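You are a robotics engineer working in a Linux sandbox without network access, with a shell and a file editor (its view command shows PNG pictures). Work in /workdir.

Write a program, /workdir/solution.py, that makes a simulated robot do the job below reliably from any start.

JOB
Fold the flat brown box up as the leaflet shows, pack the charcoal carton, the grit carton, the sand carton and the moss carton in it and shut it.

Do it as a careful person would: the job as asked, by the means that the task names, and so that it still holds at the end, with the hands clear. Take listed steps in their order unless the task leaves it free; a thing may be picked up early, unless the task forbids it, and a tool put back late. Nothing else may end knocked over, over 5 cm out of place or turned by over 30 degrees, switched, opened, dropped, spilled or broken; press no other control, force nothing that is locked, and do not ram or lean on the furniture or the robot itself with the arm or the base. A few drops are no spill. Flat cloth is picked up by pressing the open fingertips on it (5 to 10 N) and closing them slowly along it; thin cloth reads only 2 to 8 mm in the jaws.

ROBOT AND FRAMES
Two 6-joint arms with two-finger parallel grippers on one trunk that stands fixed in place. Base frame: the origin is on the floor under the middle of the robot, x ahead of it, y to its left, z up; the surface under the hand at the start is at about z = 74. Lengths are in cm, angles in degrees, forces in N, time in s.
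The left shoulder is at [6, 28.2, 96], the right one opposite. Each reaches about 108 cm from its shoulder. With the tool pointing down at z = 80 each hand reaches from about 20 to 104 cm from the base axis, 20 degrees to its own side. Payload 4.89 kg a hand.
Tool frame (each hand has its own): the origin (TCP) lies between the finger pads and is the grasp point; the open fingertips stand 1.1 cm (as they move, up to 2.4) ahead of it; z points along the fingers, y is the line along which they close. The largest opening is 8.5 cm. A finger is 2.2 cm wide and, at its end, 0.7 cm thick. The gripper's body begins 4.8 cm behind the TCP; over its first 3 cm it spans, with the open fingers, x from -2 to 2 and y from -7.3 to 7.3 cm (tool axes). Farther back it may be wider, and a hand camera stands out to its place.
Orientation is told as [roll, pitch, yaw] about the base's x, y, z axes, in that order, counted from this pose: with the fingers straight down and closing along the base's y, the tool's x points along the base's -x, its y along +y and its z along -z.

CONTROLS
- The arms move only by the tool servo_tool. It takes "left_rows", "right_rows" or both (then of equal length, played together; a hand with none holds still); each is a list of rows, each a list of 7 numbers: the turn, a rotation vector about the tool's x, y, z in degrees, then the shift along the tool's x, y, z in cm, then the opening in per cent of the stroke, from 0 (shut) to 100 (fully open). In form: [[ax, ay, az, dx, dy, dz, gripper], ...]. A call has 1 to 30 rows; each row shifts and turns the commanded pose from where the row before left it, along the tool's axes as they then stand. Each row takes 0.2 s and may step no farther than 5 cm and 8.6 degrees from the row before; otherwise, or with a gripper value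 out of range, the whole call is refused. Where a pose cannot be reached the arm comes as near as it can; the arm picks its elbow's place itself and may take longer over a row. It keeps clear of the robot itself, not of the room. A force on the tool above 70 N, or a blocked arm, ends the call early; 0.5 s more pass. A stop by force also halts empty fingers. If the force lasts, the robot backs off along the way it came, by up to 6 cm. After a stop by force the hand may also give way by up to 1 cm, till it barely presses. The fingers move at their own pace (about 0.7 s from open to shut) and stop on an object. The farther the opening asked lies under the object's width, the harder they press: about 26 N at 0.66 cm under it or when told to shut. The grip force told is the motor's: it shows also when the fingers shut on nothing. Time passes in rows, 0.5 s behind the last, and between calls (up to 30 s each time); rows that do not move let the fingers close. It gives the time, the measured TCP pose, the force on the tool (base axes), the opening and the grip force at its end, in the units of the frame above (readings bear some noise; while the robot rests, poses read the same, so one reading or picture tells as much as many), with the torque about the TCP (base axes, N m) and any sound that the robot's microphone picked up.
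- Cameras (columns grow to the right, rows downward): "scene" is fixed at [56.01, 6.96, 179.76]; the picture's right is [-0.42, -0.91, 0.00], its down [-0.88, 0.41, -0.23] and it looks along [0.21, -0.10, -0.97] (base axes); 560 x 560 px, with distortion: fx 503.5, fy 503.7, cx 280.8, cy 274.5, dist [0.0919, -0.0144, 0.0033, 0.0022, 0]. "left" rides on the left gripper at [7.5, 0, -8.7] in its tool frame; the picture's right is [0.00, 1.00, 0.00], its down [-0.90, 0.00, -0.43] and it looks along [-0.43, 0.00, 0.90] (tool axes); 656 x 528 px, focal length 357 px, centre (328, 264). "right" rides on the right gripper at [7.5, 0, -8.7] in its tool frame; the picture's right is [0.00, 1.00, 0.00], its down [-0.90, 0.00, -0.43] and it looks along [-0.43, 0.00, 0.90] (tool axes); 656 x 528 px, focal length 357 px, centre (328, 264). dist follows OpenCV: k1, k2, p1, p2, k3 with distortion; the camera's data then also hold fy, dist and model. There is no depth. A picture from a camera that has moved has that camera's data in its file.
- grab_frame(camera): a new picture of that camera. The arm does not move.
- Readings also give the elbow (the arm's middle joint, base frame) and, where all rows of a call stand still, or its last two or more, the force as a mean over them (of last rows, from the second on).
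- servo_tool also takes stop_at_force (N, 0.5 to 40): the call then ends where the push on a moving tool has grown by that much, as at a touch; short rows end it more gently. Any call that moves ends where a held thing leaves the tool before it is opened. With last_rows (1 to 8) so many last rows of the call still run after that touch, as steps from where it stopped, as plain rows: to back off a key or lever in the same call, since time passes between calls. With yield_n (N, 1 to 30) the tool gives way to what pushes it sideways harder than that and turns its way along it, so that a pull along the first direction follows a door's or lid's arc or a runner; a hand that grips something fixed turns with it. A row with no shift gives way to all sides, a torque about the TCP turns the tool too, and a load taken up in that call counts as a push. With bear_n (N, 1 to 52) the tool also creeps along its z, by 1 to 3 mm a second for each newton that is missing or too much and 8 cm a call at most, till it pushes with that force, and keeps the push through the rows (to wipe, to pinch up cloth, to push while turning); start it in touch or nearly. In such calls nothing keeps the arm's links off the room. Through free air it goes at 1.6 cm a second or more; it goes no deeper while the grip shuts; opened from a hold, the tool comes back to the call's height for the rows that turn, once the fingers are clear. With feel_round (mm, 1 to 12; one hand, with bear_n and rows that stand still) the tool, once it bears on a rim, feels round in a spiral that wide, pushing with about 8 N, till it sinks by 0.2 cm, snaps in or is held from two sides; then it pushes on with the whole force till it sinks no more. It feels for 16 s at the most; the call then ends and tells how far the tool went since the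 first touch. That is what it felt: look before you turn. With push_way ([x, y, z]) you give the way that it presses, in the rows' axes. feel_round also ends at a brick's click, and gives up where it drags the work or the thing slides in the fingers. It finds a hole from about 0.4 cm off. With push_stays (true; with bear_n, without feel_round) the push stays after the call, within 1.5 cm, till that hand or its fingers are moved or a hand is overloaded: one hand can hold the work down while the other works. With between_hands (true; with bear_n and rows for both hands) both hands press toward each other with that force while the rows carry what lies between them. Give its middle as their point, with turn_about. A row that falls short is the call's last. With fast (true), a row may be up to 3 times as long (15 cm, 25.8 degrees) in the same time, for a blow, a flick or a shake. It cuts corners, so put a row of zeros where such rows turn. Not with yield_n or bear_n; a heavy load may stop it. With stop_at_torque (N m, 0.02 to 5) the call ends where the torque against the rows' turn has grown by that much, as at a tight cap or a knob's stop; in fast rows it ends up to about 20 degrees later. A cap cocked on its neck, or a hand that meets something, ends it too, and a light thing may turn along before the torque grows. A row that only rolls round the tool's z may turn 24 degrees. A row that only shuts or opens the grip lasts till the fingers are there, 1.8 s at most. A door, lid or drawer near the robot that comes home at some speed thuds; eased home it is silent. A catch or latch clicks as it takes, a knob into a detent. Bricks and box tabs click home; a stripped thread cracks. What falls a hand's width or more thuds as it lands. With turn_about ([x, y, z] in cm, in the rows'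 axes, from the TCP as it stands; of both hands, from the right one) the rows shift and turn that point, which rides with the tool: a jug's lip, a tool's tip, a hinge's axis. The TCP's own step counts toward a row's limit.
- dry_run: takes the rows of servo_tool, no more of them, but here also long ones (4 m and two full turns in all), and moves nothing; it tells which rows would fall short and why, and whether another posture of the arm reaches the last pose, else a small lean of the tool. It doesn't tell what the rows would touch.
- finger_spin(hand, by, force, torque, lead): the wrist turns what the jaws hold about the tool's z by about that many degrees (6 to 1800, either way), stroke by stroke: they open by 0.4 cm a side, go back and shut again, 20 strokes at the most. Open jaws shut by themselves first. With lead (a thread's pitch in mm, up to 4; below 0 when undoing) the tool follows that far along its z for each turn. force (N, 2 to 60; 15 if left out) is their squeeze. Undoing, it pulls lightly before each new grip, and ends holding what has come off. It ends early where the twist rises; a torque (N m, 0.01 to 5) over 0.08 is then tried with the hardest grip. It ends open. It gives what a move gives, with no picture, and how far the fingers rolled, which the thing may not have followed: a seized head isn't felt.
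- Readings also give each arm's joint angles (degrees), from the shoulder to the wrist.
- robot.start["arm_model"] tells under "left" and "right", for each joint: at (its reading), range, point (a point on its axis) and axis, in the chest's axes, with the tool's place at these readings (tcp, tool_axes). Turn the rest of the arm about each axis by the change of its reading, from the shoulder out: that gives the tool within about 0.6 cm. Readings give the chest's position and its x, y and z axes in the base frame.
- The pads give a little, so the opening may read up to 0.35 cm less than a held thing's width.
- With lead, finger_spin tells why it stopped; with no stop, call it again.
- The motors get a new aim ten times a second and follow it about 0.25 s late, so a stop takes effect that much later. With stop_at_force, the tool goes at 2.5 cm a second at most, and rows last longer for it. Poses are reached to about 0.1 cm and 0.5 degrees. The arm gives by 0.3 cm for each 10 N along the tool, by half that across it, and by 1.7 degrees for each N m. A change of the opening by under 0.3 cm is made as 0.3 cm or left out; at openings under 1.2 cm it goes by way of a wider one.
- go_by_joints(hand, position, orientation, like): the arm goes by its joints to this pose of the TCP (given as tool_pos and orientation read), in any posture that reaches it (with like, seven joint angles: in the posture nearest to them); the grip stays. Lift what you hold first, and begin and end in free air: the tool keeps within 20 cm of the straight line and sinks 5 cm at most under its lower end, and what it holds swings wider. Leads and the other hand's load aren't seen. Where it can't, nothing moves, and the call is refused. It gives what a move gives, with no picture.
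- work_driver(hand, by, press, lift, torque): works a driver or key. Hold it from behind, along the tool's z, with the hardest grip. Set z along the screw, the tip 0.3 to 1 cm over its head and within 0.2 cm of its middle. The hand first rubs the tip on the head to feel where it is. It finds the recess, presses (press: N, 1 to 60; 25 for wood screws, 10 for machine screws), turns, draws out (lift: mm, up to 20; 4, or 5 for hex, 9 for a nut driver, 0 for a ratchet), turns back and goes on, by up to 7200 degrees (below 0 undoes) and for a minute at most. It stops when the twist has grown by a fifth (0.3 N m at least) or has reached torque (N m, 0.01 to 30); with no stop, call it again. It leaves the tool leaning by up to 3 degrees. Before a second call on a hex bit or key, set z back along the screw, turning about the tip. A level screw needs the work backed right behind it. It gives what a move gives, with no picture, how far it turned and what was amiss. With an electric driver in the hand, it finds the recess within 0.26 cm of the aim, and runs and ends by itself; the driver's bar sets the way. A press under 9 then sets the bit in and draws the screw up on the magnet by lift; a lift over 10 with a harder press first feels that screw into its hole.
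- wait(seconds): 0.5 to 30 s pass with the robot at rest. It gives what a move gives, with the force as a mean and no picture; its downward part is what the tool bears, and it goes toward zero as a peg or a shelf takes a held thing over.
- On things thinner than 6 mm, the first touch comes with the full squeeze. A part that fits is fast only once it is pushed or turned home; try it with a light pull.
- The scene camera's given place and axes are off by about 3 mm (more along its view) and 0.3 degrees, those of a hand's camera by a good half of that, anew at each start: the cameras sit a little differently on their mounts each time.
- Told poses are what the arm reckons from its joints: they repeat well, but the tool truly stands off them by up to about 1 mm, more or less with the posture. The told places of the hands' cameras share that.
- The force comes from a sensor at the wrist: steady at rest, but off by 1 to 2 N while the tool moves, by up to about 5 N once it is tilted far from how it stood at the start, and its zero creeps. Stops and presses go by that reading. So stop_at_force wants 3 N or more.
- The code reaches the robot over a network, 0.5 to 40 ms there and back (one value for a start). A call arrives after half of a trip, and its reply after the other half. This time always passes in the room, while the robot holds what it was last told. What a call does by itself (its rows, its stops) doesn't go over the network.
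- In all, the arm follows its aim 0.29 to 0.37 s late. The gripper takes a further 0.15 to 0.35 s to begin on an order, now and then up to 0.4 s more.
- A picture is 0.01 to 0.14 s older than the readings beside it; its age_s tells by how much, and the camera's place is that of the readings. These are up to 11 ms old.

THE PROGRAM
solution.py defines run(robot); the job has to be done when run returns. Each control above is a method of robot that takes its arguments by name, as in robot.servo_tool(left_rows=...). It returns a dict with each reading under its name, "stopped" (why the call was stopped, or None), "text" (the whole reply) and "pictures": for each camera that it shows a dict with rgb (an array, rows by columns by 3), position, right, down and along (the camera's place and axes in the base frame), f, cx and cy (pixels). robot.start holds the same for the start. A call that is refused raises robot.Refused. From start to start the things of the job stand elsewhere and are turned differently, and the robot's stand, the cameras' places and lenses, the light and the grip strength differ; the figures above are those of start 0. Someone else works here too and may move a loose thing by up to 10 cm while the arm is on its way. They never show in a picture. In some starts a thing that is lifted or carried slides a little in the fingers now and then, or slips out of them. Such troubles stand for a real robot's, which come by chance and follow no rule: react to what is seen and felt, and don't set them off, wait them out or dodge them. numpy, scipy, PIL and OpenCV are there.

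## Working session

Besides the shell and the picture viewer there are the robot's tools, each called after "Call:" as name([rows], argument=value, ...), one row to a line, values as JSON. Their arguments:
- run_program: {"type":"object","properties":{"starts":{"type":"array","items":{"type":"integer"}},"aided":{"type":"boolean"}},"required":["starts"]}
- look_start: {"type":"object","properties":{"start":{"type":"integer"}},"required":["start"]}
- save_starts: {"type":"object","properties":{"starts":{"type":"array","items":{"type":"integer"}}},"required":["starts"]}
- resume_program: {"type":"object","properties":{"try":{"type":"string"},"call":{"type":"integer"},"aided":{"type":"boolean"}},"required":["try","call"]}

Start 0 reads:
time_s: 0.0
left_tool_pos: [67.95, 28.42, 98.62]
left_orientation: [0.0, 0.0, 0.0]
left_force: [0.0, 0.0, 0.0]
left_wrist_torque: [0.0, 0.0, 0.0]
left_width: 8.52
left_grip_force: 0.1
left_joint angles: [0.2, 20.6, 0.0, 88.7, 109.3, 90.0, 0.2]
left_elbow: [21.01, 41.29, 135.8]
right_tool_pos: [63.35, -28.22, 98.66]
right_orientation: [0.0, 0.0, 0.0]
right_force: [0.0, 0.0, 0.0]
right_wrist_torque: [0.0, 0.0, 0.0]
right_width: 8.52
right_grip_force: 0.0
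right_joint angles: [0.4, 14.9, 0.0, 96.4, 111.2, 90.0, 0.4]
right_elbow: [16.89, -41.2, 137.1]
chest position: [-0.01, -0.01, 95.99]
chest axes: [[1.0, 0.0, 0.0], [0.0, 1.0, 0.0], [0.0, 0.0, 1.0]]
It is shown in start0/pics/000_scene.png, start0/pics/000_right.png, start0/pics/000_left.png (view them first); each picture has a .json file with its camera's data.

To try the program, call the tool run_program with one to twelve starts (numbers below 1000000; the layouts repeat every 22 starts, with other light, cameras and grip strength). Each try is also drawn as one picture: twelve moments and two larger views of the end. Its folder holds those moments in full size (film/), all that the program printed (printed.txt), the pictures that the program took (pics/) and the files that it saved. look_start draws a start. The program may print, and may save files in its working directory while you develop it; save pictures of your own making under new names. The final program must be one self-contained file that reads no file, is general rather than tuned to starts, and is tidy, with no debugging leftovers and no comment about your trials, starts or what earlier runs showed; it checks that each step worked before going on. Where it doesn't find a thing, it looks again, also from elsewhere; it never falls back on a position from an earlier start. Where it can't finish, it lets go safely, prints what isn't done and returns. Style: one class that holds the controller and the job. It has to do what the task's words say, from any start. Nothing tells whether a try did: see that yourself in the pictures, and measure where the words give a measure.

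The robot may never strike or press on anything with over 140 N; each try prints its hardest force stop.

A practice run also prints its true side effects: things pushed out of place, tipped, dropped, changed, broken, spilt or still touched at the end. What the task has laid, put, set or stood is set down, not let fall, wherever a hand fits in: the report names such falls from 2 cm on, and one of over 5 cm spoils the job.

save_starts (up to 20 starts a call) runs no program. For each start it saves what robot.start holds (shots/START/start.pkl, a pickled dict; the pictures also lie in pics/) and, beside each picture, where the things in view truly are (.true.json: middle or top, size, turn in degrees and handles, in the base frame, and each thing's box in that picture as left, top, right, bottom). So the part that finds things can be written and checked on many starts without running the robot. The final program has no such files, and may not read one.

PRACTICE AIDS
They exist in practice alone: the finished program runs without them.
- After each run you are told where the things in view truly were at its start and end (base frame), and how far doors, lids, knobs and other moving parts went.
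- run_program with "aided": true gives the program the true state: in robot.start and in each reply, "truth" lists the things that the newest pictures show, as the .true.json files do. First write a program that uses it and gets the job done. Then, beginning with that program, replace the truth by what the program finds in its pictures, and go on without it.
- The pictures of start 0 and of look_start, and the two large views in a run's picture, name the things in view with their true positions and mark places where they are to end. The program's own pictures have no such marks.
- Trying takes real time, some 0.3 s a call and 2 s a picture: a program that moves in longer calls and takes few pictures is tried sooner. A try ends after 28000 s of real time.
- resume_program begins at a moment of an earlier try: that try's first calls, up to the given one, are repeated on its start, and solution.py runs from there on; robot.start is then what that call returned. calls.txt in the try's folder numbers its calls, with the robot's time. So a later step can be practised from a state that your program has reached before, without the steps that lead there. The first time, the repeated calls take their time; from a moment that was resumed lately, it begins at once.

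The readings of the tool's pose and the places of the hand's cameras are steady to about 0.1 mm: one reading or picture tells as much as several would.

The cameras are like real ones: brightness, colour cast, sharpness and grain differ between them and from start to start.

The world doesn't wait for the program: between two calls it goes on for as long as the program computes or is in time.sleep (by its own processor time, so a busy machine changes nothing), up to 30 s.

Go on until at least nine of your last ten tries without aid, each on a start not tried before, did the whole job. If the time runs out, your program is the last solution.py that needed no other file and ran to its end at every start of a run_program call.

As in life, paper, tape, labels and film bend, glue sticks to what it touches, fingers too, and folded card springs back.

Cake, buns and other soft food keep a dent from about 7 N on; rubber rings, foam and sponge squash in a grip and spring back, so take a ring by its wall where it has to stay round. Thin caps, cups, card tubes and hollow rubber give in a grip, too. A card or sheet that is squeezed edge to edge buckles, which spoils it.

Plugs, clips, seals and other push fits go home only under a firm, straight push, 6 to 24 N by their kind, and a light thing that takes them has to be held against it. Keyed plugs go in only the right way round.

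```bash
cd /workdir && ls -laR . | head -50 && cat start0/pics/*.json; nproc; python3 -V
```

```text
.:
total 16
drwxr-xr-x  4 agent agent 4096 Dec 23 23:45 .
drwxr-xr-x 22 root  root  4096 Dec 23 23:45 ..
drwxr-xr-x  2 agent agent 4096 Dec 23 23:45 pics
drwxr-xr-x  3 agent agent 4096 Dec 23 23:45 start0

./pics:
total 8
drwxr-xr-x 2 agent agent 4096 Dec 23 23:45 .
drwxr-xr-x 4 agent agent 4096 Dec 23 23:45 ..

./start0:
total 12
drwxr-xr-x 3 agent agent 4096 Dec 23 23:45 .
drwxr-xr-x 4 agent agent 4096 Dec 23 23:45 ..
drwxr-xr-x 2 agent agent 4096 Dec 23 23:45 pics

./start0/pics:
total 1372
drwxr-xr-x 2 agent agent   4096 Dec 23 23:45 .
drwxr-xr-x 3 agent agent   4096 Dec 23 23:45 ..
-rw-r--r-- 1 agent agent    187 Jan  1  1970 000_left.json
-rw-r--r-- 1 agent agent 417608 Jan  1  1970 000_left.png
-rw-r--r-- 1 agent agent    191 Jan  1  1970 000_right.json
-rw-r--r-- 1 agent agent 501764 Jan  1  1970 000_right.png
-rw-r--r-- 1 agent agent    274 Jan  1  1970 000_scene.json
-rw-r--r-- 1 agent agent 460314 Jan  1  1970 000_scene.png
{"position": [60.46, 28.43, 107.28], "right": [-0.001, 1.0, 0.0003], "down": [0.9028, 0.0008, 0.43], "along": [0.43, 0.0007, -0.9028], "f": 356.8, "cx": 328.0, "cy": 264.0, "age_s": 0.04}{"position": [55.84, -28.21, 107.37], "right": [-0.0011, 1.0, 0.0003], "down": [0.903, 0.0009, 0.4295], "along": [0.4295, 0.0007, -0.903], "f": 356.8, "cx": 328.0, "cy": 264.0, "age_s": 0.04}{"position": [56.01, 6.96, 179.76], "right": [-0.4188, -0.9081, 0.0], "down": [-0.8832, 0.4074, -0.2325], "along": [0.2112, -0.0974, -0.9726], "f": 503.5, "cx": 280.8, "cy": 274.5, "fy": 503.7, "dist": [0.0919, -0.0144, 0.0033, 0.0022, 0], "model": "radial", "age_s": 0.106}2
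Python 3.13.15
```

View /workdir/start0/pics/000_scene.png

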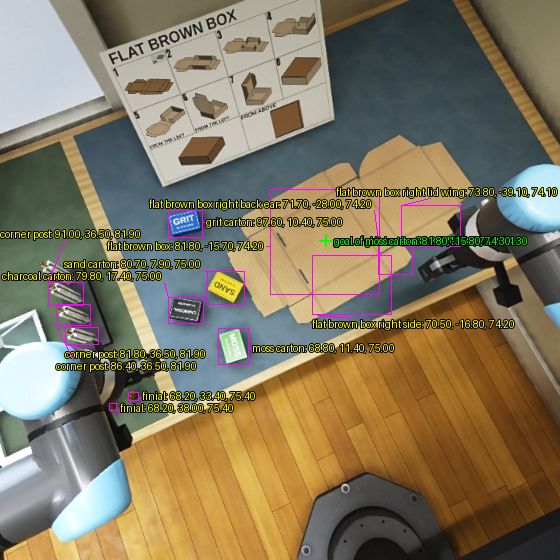

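View /workdir/start0/pics/000_left.png

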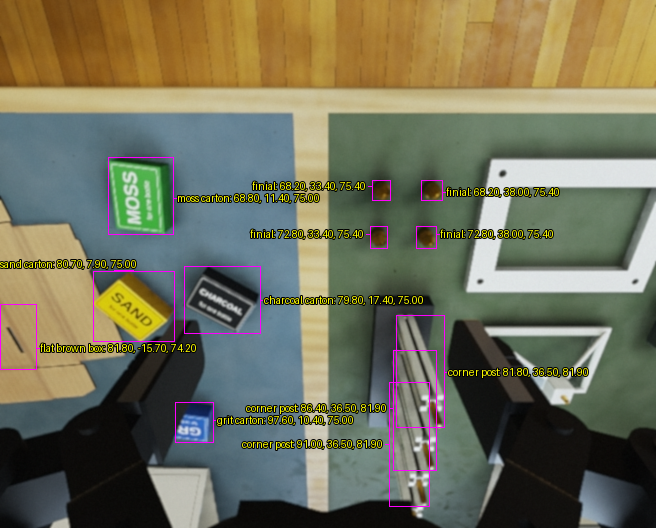

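View /workdir/start0/pics/000_right.png

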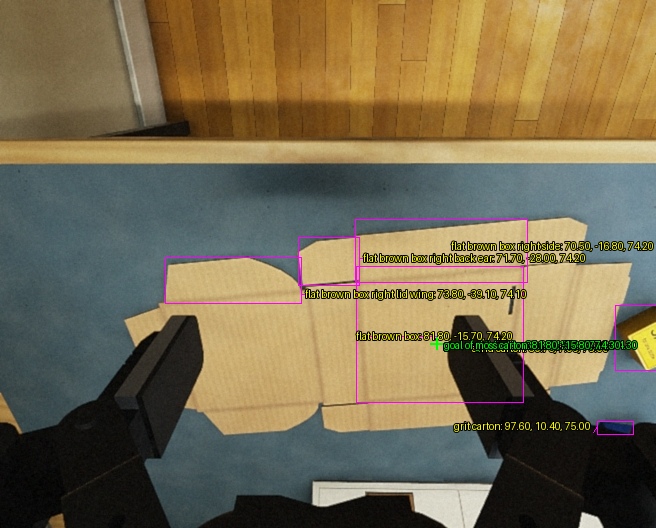

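Call:
save_starts(starts=[0,1,2,3,4,5,6,7,8,9,10,11,12,13,14,15,16,17,18,19])

```text
shots/0: start.pkl, pics/000_scene.true.json, pics/000_right.true.json, pics/000_left.true.json
shots/1: start.pkl, pics/000_scene.true.json, pics/000_right.true.json, pics/000_left.true.json
shots/2: start.pkl, pics/000_scene.true.json, pics/000_right.true.json, pics/000_left.true.json
shots/3: start.pkl, pics/000_scene.true.json, pics/000_right.true.json, pics/000_left.true.json
shots/4: start.pkl, pics/000_scene.true.json, pics/000_right.true.json, pics/000_left.true.json
shots/5: start.pkl, pics/000_scene.true.json, pics/000_right.true.json, pics/000_left.true.json
shots/6: start.pkl, pics/000_scene.true.json, pics/000_right.true.json, pics/000_left.true.json
shots/7: start.pkl, pics/000_scene.true.json, pics/000_right.true.json, pics/000_left.true.json
shots/8: start.pkl, pics/000_scene.true.json, pics/000_right.true.json, pics/000_left.true.json
shots/9: start.pkl, pics/000_scene.true.json, pics/000_right.true.json, pics/000_left.true.json
shots/10: start.pkl, pics/000_scene.true.json, pics/000_right.true.json, pics/000_left.true.json
shots/11: start.pkl, pics/000_scene.true.json, pics/000_right.true.json, pics/000_left.true.json
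shots/12: start.pkl, pics/000_scene.true.json, pics/000_right.true.json, pics/000_left.true.json
shots/13: start.pkl, pics/000_scene.true.json, pics/000_right.true.json, pics/000_left.true.json
shots/14: start.pkl, pics/000_scene.true.json, pics/000_right.true.json, pics/000_left.true.json
shots/15: start.pkl, pics/000_scene.true.json, pics/000_right.true.json, pics/000_left.true.json
shots/16: start.pkl, pics/000_scene.true.json, pics/000_right.true.json, pics/000_left.true.json
shots/17: start.pkl, pics/000_scene.true.json, pics/000_right.true.json, pics/000_left.true.json
shots/18: start.pkl, pics/000_scene.true.json, pics/000_right.true.json, pics/000_left.true.json
shots/19: start.pkl, pics/000_scene.true.json, pics/000_right.true.json, pics/000_left.true.json
```

Call:
save_starts(starts=[20,21])

```text
shots/20: start.pkl, pics/000_scene.true.json, pics/000_right.true.json, pics/000_left.true.json
shots/21: start.pkl, pics/000_scene.true.json, pics/000_right.true.json, pics/000_left.true.json
```

```bash
cd /workdir && ls shots/0 shots/0/pics && cat shots/0/pics/000_scene.true.json; echo; cat shots/0/pics/000_right.true.json; python3 -c "
import pickle
d=pickle.load(open('shots/0/start.pkl','rb'))
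for k,v in d.items():
    if k=='pictures':
        for c,p in v.items(): print(c,{a:(b if a!='rgb' else b.shape) for a,b in p.items()})
    else: print(k,':',v)
"; pip list 2>/dev/null
```

```text
shots/0:
pics
start.pkl

shots/0/pics:
000_left.json
000_left.png
000_left.true.json
000_right.json
000_right.png
000_right.true.json
000_scene.json
000_scene.png
000_scene.true.json
{"time_s": 0.0, "things": [{"name": "flat brown box", "centre": [81.8, -15.7, 74.2], "size": [17.3, 17.3, 0.3], "yaw": -174.0, "tilt": 0, "foot_top_z": [74.0, 74.3], "box": [270, 189, 379, 294]}, {"name": "charcoal carton", "centre": [79.8, 17.4, 75.0], "size": [6.2, 4.4, 2.1], "yaw": 56.0, "tilt": 0, "foot_top_z": [74.0, 76.1], "box": [168, 297, 203, 323]}, {"name": "flat brown box inside", "top": [81.8, -15.8, 74.3], "size": [14.6, 13.6], "yaw": -174.0}, {"name": "grit carton", "centre": [97.6, 10.4, 75.0], "size": [6.2, 4.4, 2.1], "yaw": -100.0, "tilt": 0, "foot_top_z": [74.0, 76.1], "box": [168, 210, 202, 237]}, {"name": "sand carton", "centre": [80.7, 7.9, 75.0], "size": [6.2, 4.4, 2.1], "yaw": 39.0, "tilt": 0, "foot_top_z": [74.0, 76.1], "box": [207, 271, 244, 304]}, {"name": "moss carton", "centre": [68.8, 11.4, 75.0], "size": [6.2, 4.4, 2.1], "yaw": 173.0, "tilt": 0, "foot_top_z": [74.0, 76.1], "box": [218, 328, 248, 364]}, {"name": "corner post", "centre": [81.8, 36.5, 81.9], "size": [1.6, 1.6, 14.8], "yaw": -90.0, "tilt": 0, "foot_top_z": [74.5, 89.3], "box": [65, 327, 98, 344]}, {"name": "finial", "centre": [68.2, 33.4, 75.4], "size": [1.5, 1.5, 2.9], "yaw": -90.0, "tilt": 0, "foot_top_z": [74.0, 76.9], "box": [128, 392, 138, 400]}, {"name": "finial", "centre": [72.8, 33.4, 75.4], "size": [1.5, 1.5, 2.9], "yaw": -90.0, "tilt": 0, "foot_top_z": [74.0, 76.9]}, {"name": "finial", "centre":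 [68.2, 38.0, 75.4], "size": [1.5, 1.5, 2.9], "yaw": -90.0, "tilt": 0, "foot_top_z": [74.0, 76.9], "box": [109, 403, 116, 410]}, {"name": "finial", "centre": [72.8, 38.0, 75.4], "size": [1.5, 1.5, 2.9], "yaw": -90.0, "tilt": 0, "foot_top_z": [74.0, 76.9]}, {"name": "flat brown box right back ear", "centre": [71.7, -28.0, 74.2], "handles": [[72.3, -30.2, 74.2]], "moves": "turns", "axis": [-0.99, -0.1, 0.0], "pivot": [71.3, -25.1, 74.2], "now": -0.0, "shut_open": [90.0, 0.0], "box": [378, 242, 412, 274]}, {"name": "corner post", "centre": [86.4, 36.5, 81.9], "size": [1.6, 1.6, 14.8], "yaw": -90.0, "tilt": 0, "foot_top_z": [74.5, 89.3], "box": [56, 304, 90, 325]}, {"name": "flat brown box right side", "centre": [70.5, -16.8, 74.2], "moves": "turns", "axis": [-0.1, 0.99, 0.0], "pivot": [73.2, -16.6, 74.2], "now": -0.0, "shut_open": [90.0, 0.0], "box": [312, 255, 391, 314]}, {"name": "flat brown box right lid wing", "centre": [73.8, -39.1, 74.1], "handles": [[72.3, -40.5, 74.1]], "moves": "turns", "axis": [-0.1, 0.99, 0.0], "pivot": [75.8, -38.5, 74.1], "now": -0.0, "shut_open": [90.0, 0.0], "box": [401, 205, 460, 246]}, {"name": "corner post", "centre": [91.0, 36.5, 81.9], "size": [1.6, 1.6, 14.8], "yaw": -90.0, "tilt": 0, "foot_top_z": [74.5, 89.3], "box": [48, 282, 83, 305]}]}
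{"time_s": 0.0, "things": [{"name": "flat brown box", "centre": [81.8, -15.7, 74.2], "size": [17.3, 17.3, 0.3], "yaw": -174.0, "tilt": 0, "foot_top_z": [74.0, 74.3], "box": [356, 266, 523, 402]}, {"name": "charcoal carton", "centre": [79.8, 17.4, 75.0], "size": [6.2, 4.4, 2.1], "yaw": 56.0, "tilt": 0, "foot_top_z": [74.0, 76.1]}, {"name": "flat brown box inside", "top": [81.8, -15.8, 74.3], "size": [14.6, 13.6], "yaw": -174.0}, {"name": "grit carton", "centre": [97.6, 10.4, 75.0], "size": [6.2, 4.4, 2.1], "yaw": -100.0, "tilt": 0, "foot_top_z": [74.0, 76.1], "box": [597, 421, 633, 434]}, {"name": "sand carton", "centre": [80.7, 7.9, 75.0], "size": [6.2, 4.4, 2.1], "yaw": 39.0, "tilt": 0, "foot_top_z": [74.0, 76.1], "box": [615, 305, 656, 370]}, {"name": "moss carton", "centre": [68.8, 11.4, 75.0], "size": [6.2, 4.4, 2.1], "yaw": 173.0, "tilt": 0, "foot_top_z": [74.0, 76.1]}, {"name": "corner post", "centre": [81.8, 36.5, 81.9], "size": [1.6, 1.6, 14.8], "yaw": -90.0, "tilt": 0, "foot_top_z": [74.5, 89.3]}, {"name": "finial", "centre": [68.2, 33.4, 75.4], "size": [1.5, 1.5, 2.9], "yaw": -90.0, "tilt": 0, "foot_top_z": [74.0, 76.9]}, {"name": "finial", "centre": [72.8, 33.4, 75.4], "size": [1.5, 1.5, 2.9], "yaw": -90.0, "tilt": 0, "foot_top_z": [74.0, 76.9]}, {"name": "finial", "centre": [68.2, 38.0, 75.4], "size": [1.5, 1.5, 2.9], "yaw": -90.0, "tilt": 0, "foot_top_z": [74.0, 76.9]}, {"name": "finial", "centre": [72.8, 38.0, 75.4], "size": [1.5, 1.5, 2.9], "yaw": -90.0, "tilt": 0, "foot_top_z": [74.0, 76.9]}, {"name": "flat brown box right back ear", "centre": [71.7, -28.0, 74.2], "handles": [[72.3, -30.2, 74.2]], "moves": "turns", "axis": [-0.99, -0.1, 0.0], "pivot": [71.3, -25.1, 74.2], "now": -0.0, "shut_open": [90.0, 0.0], "box": [298, 237, 359, 285]}, {"name": "corner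 post", "centre": [86.4, 36.5, 81.9], "size": [1.6, 1.6, 14.8], "yaw": -90.0, "tilt": 0, "foot_top_z": [74.5, 89.3]}, {"name": "flat brown box right side", "centre": [70.5, -16.8, 74.2], "moves": "turns", "axis": [-0.1, 0.99, 0.0], "pivot": [73.2, -16.6, 74.2], "now": -0.0, "shut_open": [90.0, 0.0], "box": [355, 219, 527, 282]}, {"name": "flat brown box right lid wing", "centre": [73.8, -39.1, 74.1], "handles": [[72.3, -40.5, 74.1]], "moves": "turns", "axis": [-0.1, 0.99, 0.0], "pivot": [75.8, -38.5, 74.1], "now": -0.0, "shut_open": [90.0, 0.0], "box": [165, 257, 301, 303]}, {"name": "corner post", "centre": [91.0, 36.5, 81.9], "size": [1.6, 1.6, 14.8], "yaw": -90.0, "tilt": 0, "foot_top_z": [74.5, 89.3]}]}stopped : None
text : time_s: 0.0
left_tool_pos: [67.95, 28.42, 98.62]
left_orientation: [0.0, 0.0, 0.0]
left_force: [0.0, 0.0, 0.0]
left_wrist_torque: [0.0, 0.0, 0.0]
left_width: 8.52
left_grip_force: 0.1
left_joint angles: [0.2, 20.6, 0.0, 88.7, 109.3, 90.0, 0.2]
left_elbow: [21.01, 41.29, 135.8]
right_tool_pos: [63.35, -28.22, 98.66]
right_orientation: [0.0, 0.0, 0.0]
right_force: [0.0, 0.0, 0.0]
right_wrist_torque: [0.0, 0.0, 0.0]
right_width: 8.52
right_grip_force: 0.0
right_joint angles: [0.4, 14.9, 0.0, 96.4, 111.2, 90.0, 0.4]
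right_elbow: [16.89, -41.2, 137.1]
chest position: [-0.01, -0.01, 95.99]
chest axes: [[1.0, 0.0, 0.0], [0.0, 1.0, 0.0], [0.0, 0.0, 1.0]]
time_s : 0.0
left_tool_pos : [67.95, 28.42, 98.62]
left_orientation : [0.0, 0.0, 0.0]
left_force : [0.0, 0.0, 0.0]
left_wrist_torque : [0.0, 0.0, 0.0]
left_width : 8.52
left_grip_force : 0.1
left_joint angles : [0.2, 20.6, 0.0, 88.7, 109.3, 90.0, 0.2]
left_elbow : [21.01, 41.29, 135.8]
right_tool_pos : [63.35, -28.22, 98.66]
right_orientation : [0.0, 0.0, 0.0]
right_force : [0.0, 0.0, 0.0]
right_wrist_torque : [0.0, 0.0, 0.0]
right_width : 8.52
right_grip_force : 0.0
right_joint angles : [0.4, 14.9, 0.0, 96.4, 111.2, 90.0, 0.4]
right_elbow : [16.89, -41.2, 137.1]
chest position : [-0.01, -0.01, 95.99]
chest axes : [[1.0, 0.0, 0.0], [0.0, 1.0, 0.0], [0.0, 0.0, 1.0]]
scene {'position': array([ 56.01,   6.96, 179.76]), 'right': array([-0.4188, -0.9081,  0.    ]), 'down': array([-0.8832,  0.4074, -0.2325]), 'along': array([ 0.2112, -0.0974, -0.9726]), 'f': 503.5, 'cx': 280.8, 'cy': 274.5, 'fy': 503.7, 'dist': array([ 0.0919, -0.0144,  0.0033,  0.0022,  0.    ]), 'model': 'radial', 'age_s': 0.106, 'rgb': (560, 560, 3)}
right {'position': array([ 55.84, -28.21, 107.37]), 'right': array([-1.1e-03,  1.0e+00,  3.0e-04]), 'down': array([9.030e-01, 9.000e-04, 4.295e-01]), 'along': array([ 4.295e-01,  7.000e-04, -9.030e-01]), 'f': 356.8, 'cx': 328.0, 'cy': 264.0, 'age_s': 0.04, 'rgb': (528, 656, 3)}
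left {'position': array([ 60.46,  28.43, 107.28]), 'right': array([-1.e-03,  1.e+00,  3.e-04]), 'down': array([9.028e-01, 8.000e-04, 4.300e-01]), 'along': array([ 4.300e-01,  7.000e-04, -9.028e-01]), 'f': 356.8, 'cx': 328.0, 'cy': 264.0, 'age_s': 0.04, 'rgb': (528, 656, 3)}
arm_model : {'left': {'at': [0.16, 20.65, 0.0, 88.65, 109.34, 90.0, 0.16], 'range': [[-170.0, 170.0], [-95.0, 112.0], [0.0, 0.0], [2.0, 164.0], [-66.0, 273.0], [-170.0, 170.0], [-175.0, 175.0]], 'point': [[6.0, 42.0, 0.0], [5.96, 28.2, 0.0], [5.96, 28.2, 0.0], [20.98, 41.26, 39.77], [57.98, 41.16, 26.81], [57.95, 28.46, 26.81], [67.95, 28.43, 16.82]], 'axis': [[0.0, 0.0, -1.0], [0.0028, 1.0, 0.0], [0.0, 0.0, 0.0], [0.0028, 1.0, 0.0], [-0.0028, -1.0, 0.0], [1.0, -0.0028, 0.0006], [-0.0006, 0.0, 1.0]], 'slides': [False, False, False, False, False, False, False], 'tcp': [67.96, 28.43, 2.61], 'tool_axes': [[-1.0, 0.0, -0.0006], [0.0, 1.0, 0.0], [0.0006, 0.0, -1.0]]}, 'right': {'at': [0.38, 14.88, 0.0, 96.37, 111.24, 90.03, 0.39], 'range': [[-170.0, 170.0], [-95.0, 112.0], [0.0, 0.0], [2.0, 164.0], [-66.0, 273.0], [-170.0, 170.0], [-175.0, 175.0]], 'point': [[6.0, -42.0, 0.0], [5.91, -28.2, 0.0], [5.91, -28.2, 0.0], [16.91, -41.23, 41.07], [53.44, -40.98, 26.87], [53.36, -28.28, 26.87], [63.36, -28.22, 16.87]], 'axis': [[0.0, 0.0, 1.0], [-0.0067, 1.0, 0.0], [0.0, 0.0, 0.0], [-0.0067, 1.0, 0.0], [0.0067, -1.0, 0.0], [-1.0, -0.0067, 0.0001], [-0.0001, -0.0005, -1.0]], 'slides': [False, False, False, False, False, False, False], 'tcp': [63.35, -28.23, 2.66], 'tool_axes': [[-1.0, 0.0001, 0.0001], [0.0001, 1.0, -0.0005], [-0.0001, -0.0005, -1.0]]}}
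```

```bash
cd /workdir && mkdir -p dev && python3 -c "
import pickle,cv2,numpy as np
ims=[]
for s in range(22):
    d=pickle.load(open(f'shots/{s}/start.pkl','rb'))
    im=d['pictures']['scene']['rgb'][:,:,::-1].copy()
    cv2.putText(im,str(s),(10,40),0,1.2,(0,0,255),3)
    ims.append(im)
ims+= [ims[0]*0]*2
for k in range(4):
    a=ims[k*6:k*6+6]
    cv2.imwrite(f'dev/m{k}.png',np.vstack([np.hstack(a[:3]),np.hstack(a[3:])]))
d=pickle.load(open(f'shots/0/start.pkl','rb'))
im=d['pictures']['scene']['rgb'][:,:,::-1]
cv2.imwrite('dev/leaf.png',cv2.resize(im[0:200,90:350],None,fx=5,fy=5,interpolation=cv2.INTER_CUBIC))
"
```

```text
(no output)
```

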